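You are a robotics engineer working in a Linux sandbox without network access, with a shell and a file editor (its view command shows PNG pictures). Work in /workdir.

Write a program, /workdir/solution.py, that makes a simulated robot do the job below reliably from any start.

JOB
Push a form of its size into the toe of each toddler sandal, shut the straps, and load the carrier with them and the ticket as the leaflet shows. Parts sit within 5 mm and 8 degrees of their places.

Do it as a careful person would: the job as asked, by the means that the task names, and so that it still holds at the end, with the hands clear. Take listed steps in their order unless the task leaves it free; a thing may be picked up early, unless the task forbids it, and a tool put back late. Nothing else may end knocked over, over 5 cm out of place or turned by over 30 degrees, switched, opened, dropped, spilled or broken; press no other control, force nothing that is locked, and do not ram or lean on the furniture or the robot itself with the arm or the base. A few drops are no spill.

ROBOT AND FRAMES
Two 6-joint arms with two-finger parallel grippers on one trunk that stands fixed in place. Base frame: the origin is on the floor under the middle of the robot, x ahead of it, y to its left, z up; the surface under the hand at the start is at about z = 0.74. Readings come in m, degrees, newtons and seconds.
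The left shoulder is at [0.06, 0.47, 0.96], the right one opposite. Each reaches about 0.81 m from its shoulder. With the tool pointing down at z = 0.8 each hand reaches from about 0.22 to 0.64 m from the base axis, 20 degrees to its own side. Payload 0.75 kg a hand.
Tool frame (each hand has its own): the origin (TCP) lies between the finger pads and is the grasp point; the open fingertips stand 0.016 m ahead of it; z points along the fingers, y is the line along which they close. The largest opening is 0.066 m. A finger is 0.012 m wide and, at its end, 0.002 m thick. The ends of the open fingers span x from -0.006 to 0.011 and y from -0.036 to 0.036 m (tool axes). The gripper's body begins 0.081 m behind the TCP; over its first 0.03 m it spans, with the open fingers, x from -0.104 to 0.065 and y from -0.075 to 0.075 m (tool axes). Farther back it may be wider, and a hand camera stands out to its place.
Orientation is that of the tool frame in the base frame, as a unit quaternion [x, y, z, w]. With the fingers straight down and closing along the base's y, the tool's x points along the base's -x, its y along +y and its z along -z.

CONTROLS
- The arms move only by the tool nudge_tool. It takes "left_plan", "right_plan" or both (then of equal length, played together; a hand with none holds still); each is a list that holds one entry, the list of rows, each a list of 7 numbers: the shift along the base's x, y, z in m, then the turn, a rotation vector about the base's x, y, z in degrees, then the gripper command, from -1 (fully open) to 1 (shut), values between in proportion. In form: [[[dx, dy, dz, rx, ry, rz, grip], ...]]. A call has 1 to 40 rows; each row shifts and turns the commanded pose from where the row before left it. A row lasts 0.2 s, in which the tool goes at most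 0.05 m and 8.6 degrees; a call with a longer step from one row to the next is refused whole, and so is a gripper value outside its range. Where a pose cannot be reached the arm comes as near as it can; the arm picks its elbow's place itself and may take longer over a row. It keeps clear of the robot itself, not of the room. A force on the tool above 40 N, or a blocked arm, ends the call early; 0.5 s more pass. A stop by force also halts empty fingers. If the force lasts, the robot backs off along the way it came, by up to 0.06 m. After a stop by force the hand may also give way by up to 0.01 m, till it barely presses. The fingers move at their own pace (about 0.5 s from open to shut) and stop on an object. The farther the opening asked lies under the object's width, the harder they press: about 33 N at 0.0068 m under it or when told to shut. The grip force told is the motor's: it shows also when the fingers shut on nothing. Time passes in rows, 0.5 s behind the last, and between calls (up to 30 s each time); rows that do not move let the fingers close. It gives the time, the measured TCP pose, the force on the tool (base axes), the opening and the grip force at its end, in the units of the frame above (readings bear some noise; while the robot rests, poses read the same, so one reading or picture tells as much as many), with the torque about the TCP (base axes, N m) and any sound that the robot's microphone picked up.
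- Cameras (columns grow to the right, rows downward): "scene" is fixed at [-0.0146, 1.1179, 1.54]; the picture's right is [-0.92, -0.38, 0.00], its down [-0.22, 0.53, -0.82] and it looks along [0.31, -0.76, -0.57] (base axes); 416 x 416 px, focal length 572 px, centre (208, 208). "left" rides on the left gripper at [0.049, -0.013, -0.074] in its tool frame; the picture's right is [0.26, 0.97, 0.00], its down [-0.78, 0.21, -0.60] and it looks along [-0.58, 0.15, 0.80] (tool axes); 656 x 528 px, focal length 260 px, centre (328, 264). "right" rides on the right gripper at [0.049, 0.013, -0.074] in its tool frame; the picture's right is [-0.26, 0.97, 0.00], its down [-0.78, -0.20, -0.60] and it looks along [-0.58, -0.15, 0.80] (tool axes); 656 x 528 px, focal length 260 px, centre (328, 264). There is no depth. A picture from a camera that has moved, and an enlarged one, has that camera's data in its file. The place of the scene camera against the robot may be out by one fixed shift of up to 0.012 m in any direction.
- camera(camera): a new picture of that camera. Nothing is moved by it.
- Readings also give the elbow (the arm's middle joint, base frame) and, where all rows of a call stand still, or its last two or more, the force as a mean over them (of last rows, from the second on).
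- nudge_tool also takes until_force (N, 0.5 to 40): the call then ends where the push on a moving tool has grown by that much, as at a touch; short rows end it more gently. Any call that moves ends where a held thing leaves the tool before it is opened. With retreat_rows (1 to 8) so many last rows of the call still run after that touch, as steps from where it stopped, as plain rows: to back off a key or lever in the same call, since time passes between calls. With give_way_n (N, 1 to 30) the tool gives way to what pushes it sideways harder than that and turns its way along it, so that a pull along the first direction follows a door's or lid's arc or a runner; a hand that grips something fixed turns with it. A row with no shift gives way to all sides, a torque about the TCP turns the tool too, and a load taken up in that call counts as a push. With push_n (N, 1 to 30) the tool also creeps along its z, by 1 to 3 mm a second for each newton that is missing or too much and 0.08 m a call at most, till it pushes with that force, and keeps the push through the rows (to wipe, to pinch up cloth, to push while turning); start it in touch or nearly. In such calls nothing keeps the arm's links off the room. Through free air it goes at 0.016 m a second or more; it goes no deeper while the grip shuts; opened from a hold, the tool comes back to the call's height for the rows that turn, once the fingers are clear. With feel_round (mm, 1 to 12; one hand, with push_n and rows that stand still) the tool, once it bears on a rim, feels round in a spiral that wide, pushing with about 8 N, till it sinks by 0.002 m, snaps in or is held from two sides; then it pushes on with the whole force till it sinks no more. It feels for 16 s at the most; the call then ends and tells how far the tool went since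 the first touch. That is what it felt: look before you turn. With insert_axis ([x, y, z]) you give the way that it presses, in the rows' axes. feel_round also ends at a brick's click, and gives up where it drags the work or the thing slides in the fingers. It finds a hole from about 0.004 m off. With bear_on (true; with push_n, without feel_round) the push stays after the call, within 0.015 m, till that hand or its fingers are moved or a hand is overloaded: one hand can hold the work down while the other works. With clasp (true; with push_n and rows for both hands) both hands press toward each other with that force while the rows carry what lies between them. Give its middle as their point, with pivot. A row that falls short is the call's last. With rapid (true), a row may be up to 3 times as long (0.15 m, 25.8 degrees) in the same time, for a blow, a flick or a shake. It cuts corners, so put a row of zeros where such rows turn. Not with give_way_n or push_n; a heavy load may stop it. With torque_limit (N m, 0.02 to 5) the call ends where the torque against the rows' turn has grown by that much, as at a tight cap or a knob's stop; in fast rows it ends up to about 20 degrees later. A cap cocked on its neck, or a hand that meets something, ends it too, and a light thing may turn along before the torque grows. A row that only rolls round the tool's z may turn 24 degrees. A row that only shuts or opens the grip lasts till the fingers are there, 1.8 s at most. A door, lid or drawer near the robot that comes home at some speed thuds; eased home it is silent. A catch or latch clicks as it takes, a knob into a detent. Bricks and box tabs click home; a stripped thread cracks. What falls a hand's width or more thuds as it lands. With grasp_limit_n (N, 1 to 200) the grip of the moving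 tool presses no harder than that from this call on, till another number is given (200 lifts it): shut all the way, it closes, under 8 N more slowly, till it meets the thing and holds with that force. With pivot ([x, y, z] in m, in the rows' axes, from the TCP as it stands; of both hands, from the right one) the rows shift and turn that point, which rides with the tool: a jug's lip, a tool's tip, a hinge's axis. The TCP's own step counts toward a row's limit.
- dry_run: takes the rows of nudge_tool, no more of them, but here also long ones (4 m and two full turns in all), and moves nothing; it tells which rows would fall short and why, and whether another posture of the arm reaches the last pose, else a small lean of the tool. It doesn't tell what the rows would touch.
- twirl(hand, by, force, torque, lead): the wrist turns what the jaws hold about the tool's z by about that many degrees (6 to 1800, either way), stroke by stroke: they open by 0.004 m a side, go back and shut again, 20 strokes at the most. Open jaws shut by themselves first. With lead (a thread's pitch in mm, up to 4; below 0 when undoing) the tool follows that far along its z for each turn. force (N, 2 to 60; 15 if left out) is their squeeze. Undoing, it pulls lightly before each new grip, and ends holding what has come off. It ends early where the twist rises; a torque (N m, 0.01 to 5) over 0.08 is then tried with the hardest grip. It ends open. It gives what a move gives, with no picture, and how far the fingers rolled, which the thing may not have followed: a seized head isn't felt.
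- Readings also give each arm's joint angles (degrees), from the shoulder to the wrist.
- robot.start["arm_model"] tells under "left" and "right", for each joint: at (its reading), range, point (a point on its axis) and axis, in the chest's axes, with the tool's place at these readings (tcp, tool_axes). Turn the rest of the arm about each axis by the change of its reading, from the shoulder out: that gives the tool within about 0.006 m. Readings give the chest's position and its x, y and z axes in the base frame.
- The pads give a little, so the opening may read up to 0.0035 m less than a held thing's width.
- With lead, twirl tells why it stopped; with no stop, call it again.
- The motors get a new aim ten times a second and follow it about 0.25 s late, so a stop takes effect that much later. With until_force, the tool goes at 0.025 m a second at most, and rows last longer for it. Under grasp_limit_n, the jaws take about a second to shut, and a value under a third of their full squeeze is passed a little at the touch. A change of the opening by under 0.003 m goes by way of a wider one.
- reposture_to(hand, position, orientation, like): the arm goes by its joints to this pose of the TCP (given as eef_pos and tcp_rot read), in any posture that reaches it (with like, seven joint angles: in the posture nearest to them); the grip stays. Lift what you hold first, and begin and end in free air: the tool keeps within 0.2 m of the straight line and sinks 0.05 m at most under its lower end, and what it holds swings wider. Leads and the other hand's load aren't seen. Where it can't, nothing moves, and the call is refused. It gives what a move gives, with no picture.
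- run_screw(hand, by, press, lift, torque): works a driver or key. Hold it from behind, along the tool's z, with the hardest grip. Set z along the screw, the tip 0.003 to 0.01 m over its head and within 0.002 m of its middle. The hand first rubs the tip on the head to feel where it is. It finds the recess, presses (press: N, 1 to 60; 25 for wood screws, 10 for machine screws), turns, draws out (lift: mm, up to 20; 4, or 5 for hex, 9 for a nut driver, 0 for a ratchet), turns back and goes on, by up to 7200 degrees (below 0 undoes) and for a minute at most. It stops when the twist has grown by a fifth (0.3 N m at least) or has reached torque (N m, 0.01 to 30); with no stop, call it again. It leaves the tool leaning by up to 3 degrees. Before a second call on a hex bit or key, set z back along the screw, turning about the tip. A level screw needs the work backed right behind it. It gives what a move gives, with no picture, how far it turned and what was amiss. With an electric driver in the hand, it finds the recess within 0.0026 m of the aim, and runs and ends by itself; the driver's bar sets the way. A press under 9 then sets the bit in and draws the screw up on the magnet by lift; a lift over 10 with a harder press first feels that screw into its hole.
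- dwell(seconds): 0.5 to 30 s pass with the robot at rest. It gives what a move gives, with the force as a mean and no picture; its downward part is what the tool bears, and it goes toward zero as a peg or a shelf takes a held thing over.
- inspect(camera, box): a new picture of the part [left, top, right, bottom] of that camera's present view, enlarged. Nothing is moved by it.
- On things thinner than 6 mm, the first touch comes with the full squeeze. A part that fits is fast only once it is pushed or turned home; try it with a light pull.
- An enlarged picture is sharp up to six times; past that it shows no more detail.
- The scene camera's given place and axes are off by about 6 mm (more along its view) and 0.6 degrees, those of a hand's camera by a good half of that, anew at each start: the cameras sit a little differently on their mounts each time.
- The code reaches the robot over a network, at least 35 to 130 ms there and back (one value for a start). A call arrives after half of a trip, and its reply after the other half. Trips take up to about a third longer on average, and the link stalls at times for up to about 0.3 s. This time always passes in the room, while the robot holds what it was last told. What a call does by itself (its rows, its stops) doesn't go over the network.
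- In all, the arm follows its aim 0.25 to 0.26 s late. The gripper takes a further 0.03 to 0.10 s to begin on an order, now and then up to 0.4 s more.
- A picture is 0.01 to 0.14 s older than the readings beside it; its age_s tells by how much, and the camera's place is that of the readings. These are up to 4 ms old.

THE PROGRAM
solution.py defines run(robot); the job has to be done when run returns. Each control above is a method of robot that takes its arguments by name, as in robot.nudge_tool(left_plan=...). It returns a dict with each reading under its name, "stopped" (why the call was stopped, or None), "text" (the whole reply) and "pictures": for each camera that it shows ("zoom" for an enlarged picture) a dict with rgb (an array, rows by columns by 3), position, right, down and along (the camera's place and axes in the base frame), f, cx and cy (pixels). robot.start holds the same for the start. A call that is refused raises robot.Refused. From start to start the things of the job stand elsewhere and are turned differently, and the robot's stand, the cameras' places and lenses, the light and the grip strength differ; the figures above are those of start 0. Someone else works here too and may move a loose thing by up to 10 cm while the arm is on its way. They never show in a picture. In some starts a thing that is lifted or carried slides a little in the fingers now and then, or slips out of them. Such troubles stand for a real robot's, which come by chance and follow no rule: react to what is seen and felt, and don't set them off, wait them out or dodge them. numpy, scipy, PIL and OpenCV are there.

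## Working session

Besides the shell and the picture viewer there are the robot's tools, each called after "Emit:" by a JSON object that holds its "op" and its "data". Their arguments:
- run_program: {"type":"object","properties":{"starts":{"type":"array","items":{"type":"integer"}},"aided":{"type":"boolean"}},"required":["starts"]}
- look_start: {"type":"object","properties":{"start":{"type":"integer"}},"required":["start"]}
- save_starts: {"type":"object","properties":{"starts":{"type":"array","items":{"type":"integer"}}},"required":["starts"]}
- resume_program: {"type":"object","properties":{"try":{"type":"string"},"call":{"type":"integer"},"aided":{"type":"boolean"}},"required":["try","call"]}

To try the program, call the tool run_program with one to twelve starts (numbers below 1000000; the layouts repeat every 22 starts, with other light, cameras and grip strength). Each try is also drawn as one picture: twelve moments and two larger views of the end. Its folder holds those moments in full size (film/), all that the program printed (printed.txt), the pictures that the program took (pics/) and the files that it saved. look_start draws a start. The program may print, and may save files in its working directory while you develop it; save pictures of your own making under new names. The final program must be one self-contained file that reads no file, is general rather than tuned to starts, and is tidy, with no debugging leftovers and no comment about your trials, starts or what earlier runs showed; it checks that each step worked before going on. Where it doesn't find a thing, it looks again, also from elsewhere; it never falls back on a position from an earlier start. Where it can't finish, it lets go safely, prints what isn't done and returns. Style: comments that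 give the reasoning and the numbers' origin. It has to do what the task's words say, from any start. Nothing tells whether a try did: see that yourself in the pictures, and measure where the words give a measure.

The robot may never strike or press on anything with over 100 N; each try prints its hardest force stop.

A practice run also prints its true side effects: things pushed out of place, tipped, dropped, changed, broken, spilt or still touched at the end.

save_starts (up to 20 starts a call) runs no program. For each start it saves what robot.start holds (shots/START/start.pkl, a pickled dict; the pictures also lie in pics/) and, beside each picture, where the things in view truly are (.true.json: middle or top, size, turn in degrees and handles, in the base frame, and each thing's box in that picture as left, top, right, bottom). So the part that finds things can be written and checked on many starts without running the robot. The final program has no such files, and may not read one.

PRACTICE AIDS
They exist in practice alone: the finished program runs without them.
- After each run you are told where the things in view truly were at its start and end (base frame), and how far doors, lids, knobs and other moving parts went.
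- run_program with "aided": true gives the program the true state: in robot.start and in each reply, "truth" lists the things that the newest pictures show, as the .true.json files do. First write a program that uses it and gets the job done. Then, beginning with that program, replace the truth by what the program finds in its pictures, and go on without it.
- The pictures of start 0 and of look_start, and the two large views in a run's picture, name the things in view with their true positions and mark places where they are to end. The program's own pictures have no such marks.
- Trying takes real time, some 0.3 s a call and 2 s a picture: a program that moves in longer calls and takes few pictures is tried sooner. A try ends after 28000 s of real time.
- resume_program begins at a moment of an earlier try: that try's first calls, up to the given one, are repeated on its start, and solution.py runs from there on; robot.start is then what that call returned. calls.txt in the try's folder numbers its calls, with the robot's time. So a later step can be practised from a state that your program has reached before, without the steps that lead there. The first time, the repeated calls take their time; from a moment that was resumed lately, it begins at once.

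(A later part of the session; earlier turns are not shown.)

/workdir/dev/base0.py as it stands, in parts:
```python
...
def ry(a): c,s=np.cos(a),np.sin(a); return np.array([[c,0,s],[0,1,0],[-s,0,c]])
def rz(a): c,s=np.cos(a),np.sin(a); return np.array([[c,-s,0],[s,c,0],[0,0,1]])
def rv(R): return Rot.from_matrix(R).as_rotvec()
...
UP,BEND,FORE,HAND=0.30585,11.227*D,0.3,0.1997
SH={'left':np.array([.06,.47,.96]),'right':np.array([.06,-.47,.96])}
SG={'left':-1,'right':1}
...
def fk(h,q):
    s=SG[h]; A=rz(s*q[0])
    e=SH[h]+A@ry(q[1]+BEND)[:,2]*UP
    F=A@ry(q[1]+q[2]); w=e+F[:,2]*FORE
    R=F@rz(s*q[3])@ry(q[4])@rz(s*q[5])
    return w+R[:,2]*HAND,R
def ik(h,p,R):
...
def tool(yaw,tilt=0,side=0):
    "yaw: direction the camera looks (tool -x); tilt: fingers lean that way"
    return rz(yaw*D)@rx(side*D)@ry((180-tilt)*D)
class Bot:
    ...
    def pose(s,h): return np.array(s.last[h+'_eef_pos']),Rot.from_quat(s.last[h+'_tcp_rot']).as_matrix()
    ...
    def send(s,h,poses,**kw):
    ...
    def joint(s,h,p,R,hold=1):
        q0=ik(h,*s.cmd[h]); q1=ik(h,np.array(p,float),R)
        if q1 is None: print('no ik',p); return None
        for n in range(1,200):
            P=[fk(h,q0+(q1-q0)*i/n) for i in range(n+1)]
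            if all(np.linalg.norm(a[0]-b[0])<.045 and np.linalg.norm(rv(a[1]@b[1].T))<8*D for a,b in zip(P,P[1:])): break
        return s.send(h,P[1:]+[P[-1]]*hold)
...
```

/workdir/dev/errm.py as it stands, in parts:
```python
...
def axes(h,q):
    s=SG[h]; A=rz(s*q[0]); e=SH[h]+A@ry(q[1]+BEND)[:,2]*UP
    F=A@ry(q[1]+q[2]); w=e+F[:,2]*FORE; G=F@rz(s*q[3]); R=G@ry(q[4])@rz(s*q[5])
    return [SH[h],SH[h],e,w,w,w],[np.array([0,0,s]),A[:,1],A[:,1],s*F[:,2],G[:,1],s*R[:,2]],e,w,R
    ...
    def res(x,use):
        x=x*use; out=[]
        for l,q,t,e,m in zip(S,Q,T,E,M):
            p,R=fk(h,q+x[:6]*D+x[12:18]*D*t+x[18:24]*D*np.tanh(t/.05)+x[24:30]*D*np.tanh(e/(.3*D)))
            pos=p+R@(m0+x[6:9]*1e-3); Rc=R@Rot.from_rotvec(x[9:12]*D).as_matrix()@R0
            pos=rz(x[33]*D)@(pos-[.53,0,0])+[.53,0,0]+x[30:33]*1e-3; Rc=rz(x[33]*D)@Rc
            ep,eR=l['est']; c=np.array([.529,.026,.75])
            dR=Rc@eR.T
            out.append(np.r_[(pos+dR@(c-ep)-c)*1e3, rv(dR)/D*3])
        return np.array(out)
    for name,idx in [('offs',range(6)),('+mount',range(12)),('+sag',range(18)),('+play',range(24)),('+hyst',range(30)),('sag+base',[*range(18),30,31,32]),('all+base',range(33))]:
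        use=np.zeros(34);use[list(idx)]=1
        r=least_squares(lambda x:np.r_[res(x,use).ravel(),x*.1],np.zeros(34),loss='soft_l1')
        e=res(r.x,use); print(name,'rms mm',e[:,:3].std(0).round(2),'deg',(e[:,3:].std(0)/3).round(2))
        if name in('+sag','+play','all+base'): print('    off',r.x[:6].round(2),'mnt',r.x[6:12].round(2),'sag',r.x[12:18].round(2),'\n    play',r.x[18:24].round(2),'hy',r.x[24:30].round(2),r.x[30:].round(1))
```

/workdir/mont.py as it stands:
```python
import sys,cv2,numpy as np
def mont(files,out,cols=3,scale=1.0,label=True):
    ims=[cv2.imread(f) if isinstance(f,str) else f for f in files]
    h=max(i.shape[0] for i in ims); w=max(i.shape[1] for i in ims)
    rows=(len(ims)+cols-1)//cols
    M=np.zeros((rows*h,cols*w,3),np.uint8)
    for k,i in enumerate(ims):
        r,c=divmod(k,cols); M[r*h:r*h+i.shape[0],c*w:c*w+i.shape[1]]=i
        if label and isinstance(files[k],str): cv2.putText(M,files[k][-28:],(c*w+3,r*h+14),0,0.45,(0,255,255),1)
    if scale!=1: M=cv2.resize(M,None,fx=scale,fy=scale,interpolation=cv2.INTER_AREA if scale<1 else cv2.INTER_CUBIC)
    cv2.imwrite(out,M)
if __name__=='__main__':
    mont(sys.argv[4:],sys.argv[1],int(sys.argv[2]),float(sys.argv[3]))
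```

```bash
cd /workdir; python3 - <<'E'
s=open('dev/errm.py').read()
s=s.replace("pos=rz(x[33]*D)@(pos-[.53,0,0])+[.53,0,0]+x[30:33]*1e-3; Rc=rz(x[33]*D)@Rc","""B=Rot.from_rotvec([x[33]*D,x[34]*D,0]).as_matrix(); _,_,el,w,_=axes(h,q)
            pos=pos+(el-SH[h])/UP*x[35]*1e-3+(w-el)/FORE*x[36]*1e-3
            pos=B@(pos-SH[h])+SH[h]+x[30:33]*1e-3; Rc=B@Rc""").replace('zeros(34)','zeros(37)')
i=s.index("    for name,idx in"); j=s.index("\n",i)
s=s[:i]+"    for name,idx in [('base',[*range(12),30,31,32]),('tilt',[*range(12),*range(30,35)]),('len',[*range(12),*range(30,37)]),('sag',[*range(18),*range(30,35)]),('all',range(37))]:"+s[j:]
s=s.replace("if name in('+sag','+play','all+base'):","if 1:")
open('dev/errm.py','w').write(s)
E
python3 dev/errm.py
```

```text
base rms mm [0.31 0.35 0.34] deg [0.07 0.13 0.07]
    off [ 0.83  0.26  0.1  -4.9   0.25 -1.1 ] mnt [ 4.65  0.47 -1.8  -0.13 -0.05 -0.26] sag [ 0.  0. -0. -0. -0. -0.] 
    play [-0. -0.  0. -0. -0. -0.] hy [ 0. -0. -0. -0.  0.  0.] [-3.1 -8.  -2.6  0.   0.   0.   0. ]
tilt rms mm [0.19 0.25 0.19] deg [0.03 0.08 0.07]
    off [ 0.99  0.02  0.18 -4.75  0.26 -1.09] mnt [ 4.6   0.68 -1.39 -0.01 -0.06 -0.43] sag [ 0.  0.  0. -0. -0.  0.] 
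    play [ 0. -0.  0.  0.  0.  0.] hy [-0.  0. -0. -0. -0. -0.] [-2.1 -7.2 -2.4  0.4 -0.1  0.   0. ]
len rms mm [0.18 0.23 0.2 ] deg [0.03 0.08 0.07]
    off [ 0.99  0.03  0.17 -4.76  0.25 -1.08] mnt [ 4.65  0.65 -1.72 -0.01 -0.06 -0.43] sag [-0.  0.  0. -0.  0.  0.] 
    play [-0.  0. -0. -0. -0.  0.] hy [ 0. -0. -0. -0. -0.  0.] [-1.6 -7.6 -2.2  0.4 -0.1 -0.5 -0.3]
sag rms mm [0.19 0.25 0.19] deg [0.03 0.08 0.07]
    off [ 0.99  0.1   0.26 -4.75  0.26 -1.09] mnt [ 4.59  0.68 -1.32 -0.01 -0.06 -0.44] sag [ 0.   -0.   -0.03  0.02  0.03 -0.37] 
    play [-0.  0.  0. -0. -0. -0.] hy [ 0. -0. -0.  0. -0.  0.] [-2.2 -7.1 -2.2  0.4 -0.2  0.   0. ]
all rms mm [0.16 0.21 0.18] deg [0.03 0.08 0.07]
    off [ 1.01  0.05  0.18 -4.77  0.31 -1.03] mnt [ 4.59  0.56 -1.82 -0.01 -0.05 -0.4 ] sag [-0.   -0.01 -0.05  0.05  0.09 -0.31] 
    play [-0.    0.05  0.18 -0.01 -0.07 -0.01] hy [ 0.03 -0.01 -0.01  0.03 -0.03  0.03] [-1.3 -7.6 -2.6  0.4 -0.1 -0.3 -0.6]
base rms mm [0.31 0.28 0.34] deg [0.07 0.09 0.05]
    off [ 1.55 -0.08  0.87 -4.1  -0.54  0.74] mnt [-2.79  0.46  2.69 -0.18 -0.05 -0.26] sag [-0. -0.  0.  0.  0. -0.] 
    play [-0.  0.  0. -0.  0.  0.] hy [-0. -0. -0. -0.  0. -0.] [ 4.9  0.9 -0.4  0.   0.   0.   0. ]
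tilt rms mm [0.23 0.26 0.18] deg [0.05 0.1  0.05]
    off [ 1.69 -0.29  0.98 -4.01 -0.53  0.82] mnt [-2.88  0.43  2.92 -0.26 -0.04 -0.17] sag [0. 0. 0. 0. 0. 0.] 
    play [ 0.  0. -0. -0. -0. -0.] hy [-0.  0. -0.  0.  0. -0.] [ 5.9  0.2 -0.6 -0.3 -0.1  0.   0. ]
len rms mm [0.22 0.24 0.19] deg [0.05 0.09 0.05]
    off [ 1.69 -0.32  0.98 -4.01 -0.53  0.8 ] mnt [-2.79  0.42  2.55 -0.26 -0.04 -0.16] sag [-0. -0. -0. -0.  0.  0.] 
    play [ 0.  0. -0.  0.  0.  0.] hy [-0. -0.  0.  0. -0.  0.] [ 6.5  0.9 -0.7 -0.3 -0.1 -0.4 -0.4]
sag rms mm [0.2  0.26 0.18] deg [0.05 0.09 0.05]
    off [ 1.68 -0.27  1.05 -4.01 -0.54  0.81] mnt [-2.88  0.42  3.32 -0.26 -0.04 -0.18] sag [ 0.    0.01 -0.03  0.07  0.17  0.53] 
    play [ 0. -0. -0. -0. -0. -0.] hy [0. 0. 0. 0. 0. 0.] [ 5.8  0.2 -0.4 -0.2 -0.2  0.   0. ]
all rms mm [0.19 0.24 0.16] deg [0.05 0.1  0.04]
    off [ 1.66 -0.2   0.6  -4.02 -0.53  0.8 ] mnt [-2.81  0.45  2.68 -0.27 -0.05 -0.19] sag [-0.    0.   -0.06 -0.07  0.14  0.03] 
    play [ 0.   -0.2   0.6   0.02  0.    0.02] hy [ 0.    0.01  0.01 -0.01 -0.01  0.02] [ 6.3  1.  -0.7 -0.3 -0.  -0.4 -0.5]
```

```bash
cd /workdir; cat > dev/e2.py <<'E'
def run(robot):
    b=Bot(robot); rng=np.random.default_rng(2); out=[]
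    def rec(h,kind,qc): out.append(dict(h=h,kind=kind,qc=qc.copy(),q=b.q(h),pose=b.pose(h),F=b.last[h+'_force'],T=b.last[h+'_ft_torque'],t=b.last['time']))
    for h in ('left','right'):
        s=-SG[h]
        for p,R in [([.35,.35*s,.93],tool(-20*s)),([.52,.1*s,.92],tool(0,30)),([.55,.4*s,.93],tool(90*s,0,0)),([.4,.05*s,.92],tool(-40*s,10))]:
            b.joint(h,p,R); q0=ik(h,*b.cmd[h]); q=q0.copy(); rec(h,'big',q)
            b.last=robot.dwell(seconds=1); rec(h,'dwell',q)
            b.last=robot.dwell(seconds=5); rec(h,'dwell',q)
            sg=rng.choice([-1,1],6)
            for k in [1]*4+[-1]*8+[1]*8:
                q=q+sg*k*D*np.array([.5,.8,1,1,1,1]); b.send(h,[fk(h,q)]*2); rec(h,'stair',q)
            for i in range(10):
                q=q0+rng.uniform(-1,1,6)*D*np.array([4,4,5,6,6,8]); 
                b.joint(h,*fk(h,q)); rec(h,'rand',q)
        b.joint(h,[.25,.47*s,1.0],tool(0))
    pickle.dump(out,open('fr.pkl','wb'))
E
cat dev/base0.py dev/e2.py > solution.py
```

```text
(no output)
```

Emit:
{"op": "run_program", "data": {"starts": [8,1]}}

```text
start 8: the program ran to its end; ended at 350 s after 266 calls; force stops 0; side effects: none; picture: runs/007_start8/film.png
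truly, at the start (base frame, m): sandal carrier middle [0.529, 0.026, 0.754], turned -88.0 degrees; pink left toddler sandal middle [0.36, -0.358, 0.77], turned -102.0 degrees; large toe form middle [0.312, 0.182, 0.757], turned -159.0 degrees; pink right toddler sandal middle [0.604, 0.385, 0.77], turned 19.0 degrees; large toe form middle [0.344, -0.052, 0.757], turned 15.0 degrees; yellow left toddler sandal middle [0.529, -0.352, 0.767], turned 17.0 degrees; small toe form middle [0.311, 0.048, 0.756], turned 176.0 degrees; yellow right toddler sandal middle [0.408, 0.395, 0.767], turned -174.0 degrees; small toe form middle [0.359, -0.205, 0.756], turned 21.0 degrees; lot ticket middle [0.689, -0.251, 0.785], turned -125.0 degrees; pink left toddler sandal strap middle [0.362, -0.424, 0.797], turned to 95.1 degrees (shut 0.0, open 125.0); yellow left toddler sandal strap middle [0.58, -0.322, 0.791], turned to 95.0 degrees (shut 0.0, open 125.0); yellow right toddler sandal strap middle [0.465, 0.387, 0.79], turned to 95.1 degrees (shut 0.0, open 125.0)
truly, at the end (base frame, m): sandal carrier middle [0.529, 0.026, 0.754], turned -88.0 degrees; pink left toddler sandal middle [0.36, -0.358, 0.77], turned -102.0 degrees; large toe form middle [0.312, 0.182, 0.757], turned -159.0 degrees; pink right toddler sandal middle [0.604, 0.385, 0.77], turned 19.0 degrees; large toe form middle [0.344, -0.052, 0.757], turned 15.0 degrees; yellow left toddler sandal middle [0.529, -0.352, 0.767], turned 17.0 degrees; small toe form middle [0.311, 0.048, 0.756], turned 176.0 degrees; yellow right toddler sandal middle [0.408, 0.395, 0.767], turned -174.0 degrees; small toe form middle [0.359, -0.205, 0.756], turned 21.0 degrees; lot ticket middle [0.689, -0.251, 0.785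], turned -125.0 degrees; pink left toddler sandal strap middle [0.362, -0.424, 0.797], turned to 95.1 degrees (shut 0.0, open 125.0); yellow right toddler sandal strap middle [0.465, 0.387, 0.79], turned to 95.1 degrees (shut 0.0, open 125.0); pink right toddler sandal strap middle [0.539, 0.378, 0.796], turned to 95.1 degrees (shut 0.0, open 125.0); yellow left toddler sandal strap middle [0.58, -0.322, 0.791], turned to 95.0 degrees (shut 0.0, open 125.0)
truly, parts that move: pink left toddler sandal strap turns from 0 (shut) to 125 (open) degrees: 95.1 at the start, 95.1 to 95.1 on the way, 95.1 at the end; yellow left toddler sandal strap turns from 0 (shut) to 125 (open) degrees: 95 at the start, 95 to 95 on the way, 95 at the end; yellow right toddler sandal strap turns from 0 (shut) to 125 (open) degrees: 95.1 at the start, 95.1 to 95.1 on the way, 95.1 at the end; pink right toddler sandal strap turns from 0 (shut) to 125 (open) degrees: 95.1 at the start, 95.1 to 95.1 on the way, 95.1 at the end

start 1: the program ran to its end; ended at 339 s after 266 calls; force stops 0; side effects: none; picture: runs/007_start1/film.png
truly, at the start (base frame, m): sandal carrier middle [0.585, 0.023, 0.754], turned -87.0 degrees; pink left toddler sandal middle [0.402, -0.355, 0.77], turned 178.0 degrees; large toe form middle [0.403, 0.188, 0.757], turned -93.0 degrees; pink right toddler sandal middle [0.556, 0.408, 0.77], turned 1.0 degrees; large toe form middle [0.385, -0.057, 0.757], turned 81.0 degrees; yellow left toddler sandal middle [0.63, -0.315, 0.767], turned -8.0 degrees; small toe form middle [0.345, 0.065, 0.756], turned -115.0 degrees; yellow right toddler sandal middle [0.363, 0.376, 0.767], turned -111.0 degrees; small toe form middle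 [0.4, -0.165, 0.756], turned 86.0 degrees; lot ticket middle [0.737, -0.292, 0.785], turned -85.0 degrees; pink left toddler sandal strap middle [0.338, -0.368, 0.797], turned to 95.1 degrees (shut 0.0, open 125.0); yellow right toddler sandal strap middle [0.396, 0.424, 0.79], turned to 95.1 degrees (shut 0.0, open 125.0); pink right toddler sandal strap middle [0.493, 0.422, 0.796], turned to 95.1 degrees (shut 0.0, open 125.0)
truly, at the end (base frame, m): sandal carrier middle [0.585, 0.023, 0.754], turned -87.0 degrees; pink left toddler sandal middle [0.402, -0.355, 0.77], turned 178.0 degrees; large toe form middle [0.403, 0.188, 0.757], turned -93.0 degrees; pink right toddler sandal middle [0.556, 0.408, 0.77], turned 1.0 degrees; large toe form middle [0.385, -0.057, 0.757], turned 81.0 degrees; yellow left toddler sandal middle [0.63, -0.315, 0.767], turned -8.0 degrees; small toe form middle [0.345, 0.065, 0.756], turned -115.0 degrees; yellow right toddler sandal middle [0.363, 0.376, 0.767], turned -111.0 degrees; small toe form middle [0.4, -0.165, 0.756], turned 86.0 degrees; lot ticket middle [0.737, -0.292, 0.785], turned -85.0 degrees; pink left toddler sandal strap middle [0.338, -0.368, 0.797], turned to 95.1 degrees (shut 0.0, open 125.0); yellow right toddler sandal strap middle [0.396, 0.424, 0.79], turned to 95.1 degrees (shut 0.0, open 125.0); pink right toddler sandal strap middle [0.493, 0.422, 0.796], turned to 95.1 degrees (shut 0.0, open 125.0)
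truly, parts that move: pink left toddler sandal strap turns from 0 (shut) to 125 (open) degrees: 95.1 at the start, 95.1 to 95.1 on the way, 95.1 at the end; yellow right toddler sandal strap turns from 0 (shut) to 125 (open) degrees: 95.1 at the start, 95.1 to 95.1 on the way, 95.1 at the end; pink right toddler sandal strap turns from 0 (shut) to 125 (open) degrees: 95.1 at the start, 95.1 to 95.1 on the way, 95.1 at the end; yellow left toddler sandal strap turns from 0 (shut) to 125 (open) degrees: 95 at the start, 95 to 95 on the way, 95 at the end
```

```bash
cd /workdir; python3 -c "import matplotlib" ; python3 - <<'E'
import sys; sys.path.insert(0,'/workdir/dev')
from base0 import *
np.set_printoptions(precision=1,suppress=True,linewidth=160,floatmode='fixed')
o=pickle.load(open('runs/007_start8/fr.pkl','rb'))
prev=None
for r in o[33:66]:
    pc,Rc=fk(r['h'],r['qc'])
    print(r['kind'][:3],(r['qc']-prev)/D if prev is not None else '', 'e',(r['q']-r['qc'])/D,(r['pose'][0]-pc)*1e3); prev=r['qc']
E
```

```text
big  e [-0.2 -1.3  2.1  0.5 -0.8 -0.7] [-4.3  3.8  0.3]
dwe [0.0 0.0 0.0 0.0 0.0 0.0] e [-0.2 -1.2  2.0  0.5 -0.9 -0.7] [-3.9  3.4  0.2]
dwe [0.0 0.0 0.0 0.0 0.0 0.0] e [-0.1 -1.1  1.7  0.4 -0.9 -0.7] [-3.4  2.3  0.5]
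sta [-0.5 -0.8 -1.0 -1.0  1.0  1.0] e [ 0.1 -0.3  1.9  0.4 -1.0 -0.7] [-5.2  0.8 -8.4]
sta [-0.5 -0.8 -1.0 -1.0  1.0  1.0] e [ 0.1  0.5  2.0  0.3 -1.1 -0.3] [ -5.2   1.1 -17.1]
sta [-0.5 -0.8 -1.0 -1.0  1.0  1.0] e [ 0.0  1.2  1.9  0.8 -0.9 -0.9] [ -4.9   1.4 -24.7]
sta [-0.5 -0.8 -1.0 -1.0  1.0  1.0] e [ 0.1  1.6  1.5  0.4 -0.8 -0.6] [ -3.6  -0.2 -26.3]
sta [ 0.5  0.8  1.0  1.0 -1.0 -1.0] e [-0.1  0.8  1.1  0.1 -0.8 -0.1] [ -1.3   1.3 -14.8]
sta [ 0.5  0.8  1.0  1.0 -1.0 -1.0] e [-0.2  0.0  1.0  0.1 -0.6 -0.3] [-1.1  1.6 -5.5]
sta [ 0.5  0.8  1.0  1.0 -1.0 -1.0] e [-0.3 -0.8  0.5  0.4 -0.3 -0.3] [0.2 1.7 4.5]
sta [ 0.5  0.8  1.0  1.0 -1.0 -1.0] e [-0.3 -1.1  0.8  0.3 -0.7 -0.3] [0.4 1.5 6.4]
sta [ 0.5  0.8  1.0  1.0 -1.0 -1.0] e [-0.3 -1.3  1.1  0.1 -0.6 -0.2] [0.0 2.7 6.6]
sta [ 0.5  0.8  1.0  1.0 -1.0 -1.0] e [-0.4 -1.3  1.2  0.7 -0.9 -0.6] [-0.2  2.7  5.8]
sta [ 0.5  0.8  1.0  1.0 -1.0 -1.0] e [-0.3 -1.4  1.2  0.0 -0.8  0.1] [0.4 2.6 6.9]
sta [ 0.5  0.8  1.0  1.0 -1.0 -1.0] e [-0.2 -1.4  1.2  0.1 -0.6 -0.3] [-0.3  2.2  7.0]
sta [-0.5 -0.8 -1.0 -1.0  1.0  1.0] e [ 0.0 -0.6  2.1  0.4 -1.1 -0.7] [-5.7  3.0 -6.4]
sta [-0.5 -0.8 -1.0 -1.0  1.0  1.0] e [ 0.0  0.2  1.5  0.8 -0.6 -1.0] [ -5.6   2.4 -11.6]
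sta [-0.5 -0.8 -1.0 -1.0  1.0  1.0] e [-0.2  1.0  1.7  0.7 -1.0 -1.1] [ -4.9   3.8 -20.5]
sta [-0.5 -0.8 -1.0 -1.0  1.0  1.0] e [-0.1  1.3  1.9  0.6 -1.0 -0.8] [ -5.7   3.6 -25.2]
sta [-0.5 -0.8 -1.0 -1.0  1.0  1.0] e [-0.1  1.6  1.5  0.6 -0.8 -1.0] [ -4.6   2.1 -25.8]
sta [-0.5 -0.8 -1.0 -1.0  1.0  1.0] e [ 0.1  1.6  1.7  0.4 -0.9 -0.4] [ -5.0   1.0 -26.3]
sta [-0.5 -0.8 -1.0 -1.0  1.0  1.0] e [ 0.0  1.9  1.2  0.5 -0.7 -0.7] [ -3.6  -0.0 -27.5]
sta [-0.5 -0.8 -1.0 -1.0  1.0  1.0] e [ 0.1  1.9  1.4  0.3 -1.0 -0.3] [ -3.2  -1.5 -28.0]
ran [-1.2  2.8  3.9  5.4 -4.0  3.0] e [-0.1 -0.8  1.1  0.2 -0.8 -0.6] [-1.4  1.4  1.4]
ran [  5.2   1.0   1.3  -1.4   5.5 -11.4] e [-0.4 -1.2  0.9  0.6 -1.1 -0.2] [0.7 0.6 5.5]
ran [-0.5 -0.2 -5.8 -2.5 -0.5  8.9] e [ 0.1 -1.0  2.4  0.2 -1.1 -0.4] [-5.5  2.3 -4.0]
ran [ -5.4  -2.1  -0.3   6.4  -9.8 -11.6] e [ 0.0  1.0  2.4  0.2 -0.9 -0.1] [ -5.6   2.4 -26.3]
ran [ 7.8  1.2  3.1 -9.3  3.4  4.9] e [-0.2 -0.1  1.5  0.5 -1.4 -0.3] [-1.5  1.5 -7.4]
ran [-3.7 -3.5 -1.7  1.9  0.6 -1.0] e [-0.1  1.7  1.5  0.6 -0.9 -0.9] [ -3.0   0.0 -26.9]
ran [ 0.7  2.2  7.6  9.0 -4.6 -1.5] e [-0.4 -0.6  0.9  0.4 -0.8 -0.7] [0.8 2.7 0.7]
ran [-0.4  3.9 -8.5 -9.3  4.8  7.4] e [-0.1 -0.9  1.6  0.5 -1.2 -0.5] [-2.8  0.8  0.4]
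ran [ 2.7  0.8  7.3 -1.6  6.2 -0.9] e [-0.3 -1.1  0.7  0.4 -1.0 -0.6] [1.4 0.0 6.4]
ran [-6.5 -4.9 -1.7  4.0 -6.4  3.0] e [ 0.0  1.5  1.7  0.3 -0.4 -0.7] [ -6.0   3.8 -25.5]Traceback (most recent call last):
  File "<string>", line 1, in <module>
    import matplotlib
ModuleNotFoundError: No module named 'matplotlib'
```

```bash
cd /workdir; cat > dev/fr.py <<'E'
import sys; sys.path.insert(0,'/workdir/dev')
from base0 import *
from scipy.optimize import least_squares
np.set_printoptions(precision=2,suppress=True,linewidth=160,floatmode='fixed')
def axes(h,q):
    s=SG[h]; A=rz(s*q[0]); e=SH[h]+A@ry(q[1]+BEND)[:,2]*UP
    F=A@ry(q[1]+q[2]); w=e+F[:,2]*FORE; G=F@rz(s*q[3]); R=G@ry(q[4])@rz(s*q[5])
    return [SH[h],SH[h],e,w,w,w],[np.array([0,0,s]),A[:,1],A[:,1],s*F[:,2],G[:,1],s*R[:,2]],e,w,R
def grav(h,q,mh=0.9,ch=(-.01,0,.09)):
    P,A,e,w,R=axes(h,q)
    ms=[(1,.8,SH[h]+(e-SH[h])*.7),(2,.75,e+(w-e)*.6),(5,mh,w+R@ch)]
    return np.array([sum(np.dot(A[j],np.cross(c-P[j],[0,0,-9.81*m])) for k,m,c in ms if k>=j) for j in range(6)])
if __name__=='__main__':
  for run in ('007_start8','007_start1'):
    o=pickle.load(open(f'runs/{run}/fr.pkl','rb'))
    st=pickle.load(open(f'shots/{run.split("start")[1]}/start.pkl','rb'))
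    for h in SH:
        S=[r for r in o if r['h']==h and r['kind']!='dwell']
        T=np.array([grav(h,r['q']) for r in S]); PC=[fk(h,r['qc']) for r in S]
        def sim(x):
            out=[];q=None
            for r,t,(p,R) in zip(S,T,PC):
                qc=ik(h,p+x[:3]*1e-3,R@Rot.from_rotvec(x[3:6]*D).as_matrix())/D
                b=x[12:18]+x[18:24]*abs(t); c=qc+x[6:12]*t
                q=r['q']/D if r['kind']=='big' else np.clip(q,c-b,c+b)
                out.append(q-r['q']/D); q=r['q']/D
            return np.array(out)
        x0=np.r_[np.zeros(12),np.ones(6)*.1,np.zeros(6)]
        r=least_squares(lambda x:np.r_[sim(x).ravel(),(x-x0)*.05],x0); x=r.x
        print(run,h,'start rot',rv(Rot.from_quat(st[h+'_tcp_rot']).as_matrix().T@ry(np.pi))/D,'\n off',x[:6],'sag',x[6:12],'\n b0',x[12:18],'b1',x[18:24],'\n rms',sim(x).std(0),'tmean',abs(T).mean(0))
E
python3 dev/fr.py
```

```text
007_start8 left start rot [ 0.69 -0.34 -0.00] 
 off [-0.46  0.72  8.68  1.05 -0.68  0.11] sag [-0.00  0.18  0.09  0.71  0.53  2.20] 
 b0 [0.15 0.43 1.30 0.14 0.22 0.20] b1 [-0.00  0.10 -0.20 -0.01 -0.31 -1.69] 
 rms [0.12 0.15 0.28 0.15 0.20 0.21] tmean [0.00 7.65 3.93 0.12 0.16 0.00]
007_start8 right start rot [-0.34 -0.46  0.11] 
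 off [-0.03  0.16  7.24 -0.92 -0.69 -0.04] sag [-0.00  0.17  0.09  0.80  0.52 -2.09] 
 b0 [0.10 0.58 0.68 0.15 0.24 0.21] b1 [ 0.00  0.08 -0.08  0.08 -0.18  0.11] 
 rms [0.12 0.17 0.29 0.14 0.21 0.21] tmean [0.00 7.66 3.92 0.12 0.14 0.00]
007_start1 left start rot [ 0.57 -0.46 -0.00] 
 off [-0.74  0.64  8.71  0.96 -0.71  0.03] sag [-0.00  0.18  0.09  0.51  0.29  0.11] 
 b0 [0.17 0.56 0.43 0.12 0.22 0.15] b1 [ 0.00  0.07 -0.01  0.03  0.08  0.19] 
 rms [0.08 0.11 0.20 0.13 0.18 0.16] tmean [0.00 7.65 3.93 0.12 0.16 0.00]
007_start1 right start rot [-0.57 -0.34  0.11] 
 off [-0.08 -1.28  8.43 -1.08 -0.56  0.00] sag [0.00 0.16 0.11 0.65 0.23 0.73] 
 b0 [0.17 0.44 0.52 0.12 0.23 0.23] b1 [ 0.00  0.09 -0.02  0.10  0.29  1.87] 
 rms [0.08 0.10 0.17 0.15 0.18 0.16] tmean [0.00 7.64 3.92 0.11 0.14 0.00]
```

```bash
cd /workdir; cat > dev/fr2.py <<'E'
import sys; sys.path.insert(0,'/workdir/dev')
from fr import *
np.set_printoptions(precision=3)
for run in ('007_start8','007_start1'):
    o=pickle.load(open(f'runs/{run}/fr.pkl','rb'))
    for h in SH:
        S=[r for r in o if r['h']==h]
        T=np.array([grav(h,r['q']) for r in S]); PC=[fk(h,r['qc']) for r in S]
        W=[]
        for r in S:
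            P,A,e,w,R=axes(h,r['q']); p=w+R[:,2]*HAND
            W.append([np.dot(a,np.cross(p-c,r['F'])+r['T']) for a,c in zip(A,P)])
        W=np.array(W); Q=np.array([r['q'] for r in S])/D
        def sim(x):
            qc=np.array([ik(h,p+x[:3]*1e-3,R@Rot.from_rotvec(x[3:6]*D).as_matrix()) for p,R in PC])/D
            return Q-qc-x[6:12]*T-x[12:18]*W
        r=least_squares(lambda x:np.r_[sim(x).ravel(),x*.02],np.zeros(18)); x=r.x
        print(run,h,'\n off',x[:6],'sag',x[6:12],'\n comp',x[12:18],'\n rms',sim(x).std(0),'W sd',W.std(0))
        if h=='left' and run[-1]=='8':
            for r_,w,t in list(zip(S,W,T))[33:56]: print(r_['kind'],w.round(2),t[1:3].round(1))
E
python3 dev/fr2.py
```

```text
007_start8 left 
 off [-0.018  0.822  8.706  1.055 -0.697  0.079] sag [0.000 0.139 0.095 0.681 0.593 7.600] 
 comp [0.108 0.333 0.143 0.211 0.025 1.112] 
 rms [0.181 0.679 0.372 0.190 0.259 0.271] W sd [0.454 2.287 2.931 0.289 1.632 0.038]
big [-1.680  1.720  5.430  0.460  3.800  0.060] [9.000 4.200]
dwell [-1.410  1.110  4.510  0.370  3.340  0.040] [9.000 4.200]
dwell [-1.240 -0.420  2.210  0.060  2.060  0.020] [9.000 4.200]
stair [-0.340  2.970  4.900  0.850  2.550  0.060] [9.000 4.200]
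stair [-0.410  3.240  3.660  0.660  1.480  0.040] [9.000 4.200]
stair [-0.370  3.920  3.150  0.610  0.820 -0.010] [9.000 4.200]
stair [ 0.520  3.200  1.510  0.630 -0.120  0.060] [9.000 4.200]
stair [ 1.340 -0.870 -4.360 -0.450 -3.140 -0.010] [9.000 4.200]
stair [ 0.740 -0.600 -1.910 -0.200 -1.330 -0.040] [9.000 4.200]
stair [-0.010 -2.770 -2.430 -0.540 -0.720 -0.050] [9.000 4.200]
stair [ 0.190 -2.680 -1.930 -0.350 -0.390  0.020] [9.000 4.200]
stair [-0.150 -2.610 -2.380 -0.510 -0.660 -0.010] [9.000 4.200]
stair [ 0.170 -2.930 -2.450 -0.400 -0.630 -0.010] [9.000 4.100]
stair [ 0.020 -2.660 -2.730 -0.500 -0.910 -0.060] [9.000 4.100]
stair [ 0.350 -2.940 -2.570 -0.350 -0.700 -0.020] [9.000 4.000]
stair [-0.460  1.750  4.310  0.410  2.490 -0.030] [9.000 4.000]
stair [0.100 2.780 4.060 0.690 1.870 0.040] [9.100 4.000]
stair [-0.220  3.480  3.210  0.500  1.020 -0.010] [9.100 4.100]
stair [0.200 3.940 2.750 0.610 0.440 0.030] [9.100 4.100]
stair [ 0.960  2.610  0.160  0.450 -0.880  0.050] [9.100 4.100]
stair [0.160 3.820 2.790 0.690 0.500 0.010] [9.100 4.200]
stair [-0.340  4.220  3.100  0.690  0.660  0.090] [9.100 4.200]
stair [-0.040  4.010  2.840  0.660  0.490  0.000] [9.000 4.200]
007_start8 right 
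 off [ 0.066  0.100  7.003 -0.910 -0.732 -0.070] sag [-0.000  0.147  0.088  0.848  0.863 -2.605] 
 comp [0.109 0.306 0.095 0.461 0.006 2.632] 
 rms [0.143 0.943 0.372 0.181 0.302 0.263] W sd [0.422 1.569 2.987 0.192 1.983 0.054]
007_start1 left 
 off [-0.543  0.741  8.495  0.950 -0.691  0.008] sag [-0.000  0.140  0.088  0.436  0.351  3.360] 
 comp [0.183 0.355 0.121 0.247 0.046 1.196] 
 rms [0.172 0.608 0.277 0.169 0.287 0.230] W sd [0.437 2.101 2.526 0.270 1.408 0.035]
007_start1 right 
 off [ 0.169 -1.394  8.241 -1.061 -0.576  0.025] sag [-0.000  0.135  0.112  0.719  0.285  0.696] 
 comp [ 0.194  0.258  0.115  0.278 -0.005  2.749] 
 rms [0.155 0.953 0.248 0.189 0.319 0.256] W sd [0.516 1.739 3.214 0.195 2.035 0.050]
```

```bash
cd /workdir; python3 mont.py tmp/m.png 6 0.45 $(for i in $(seq 0 11); do echo shots/$i/pics/000_right.png; done; for i in $(seq 12 21) 2 3; do echo shots/$i/pics/000_left.png; done)
```

```text
(no output)
```

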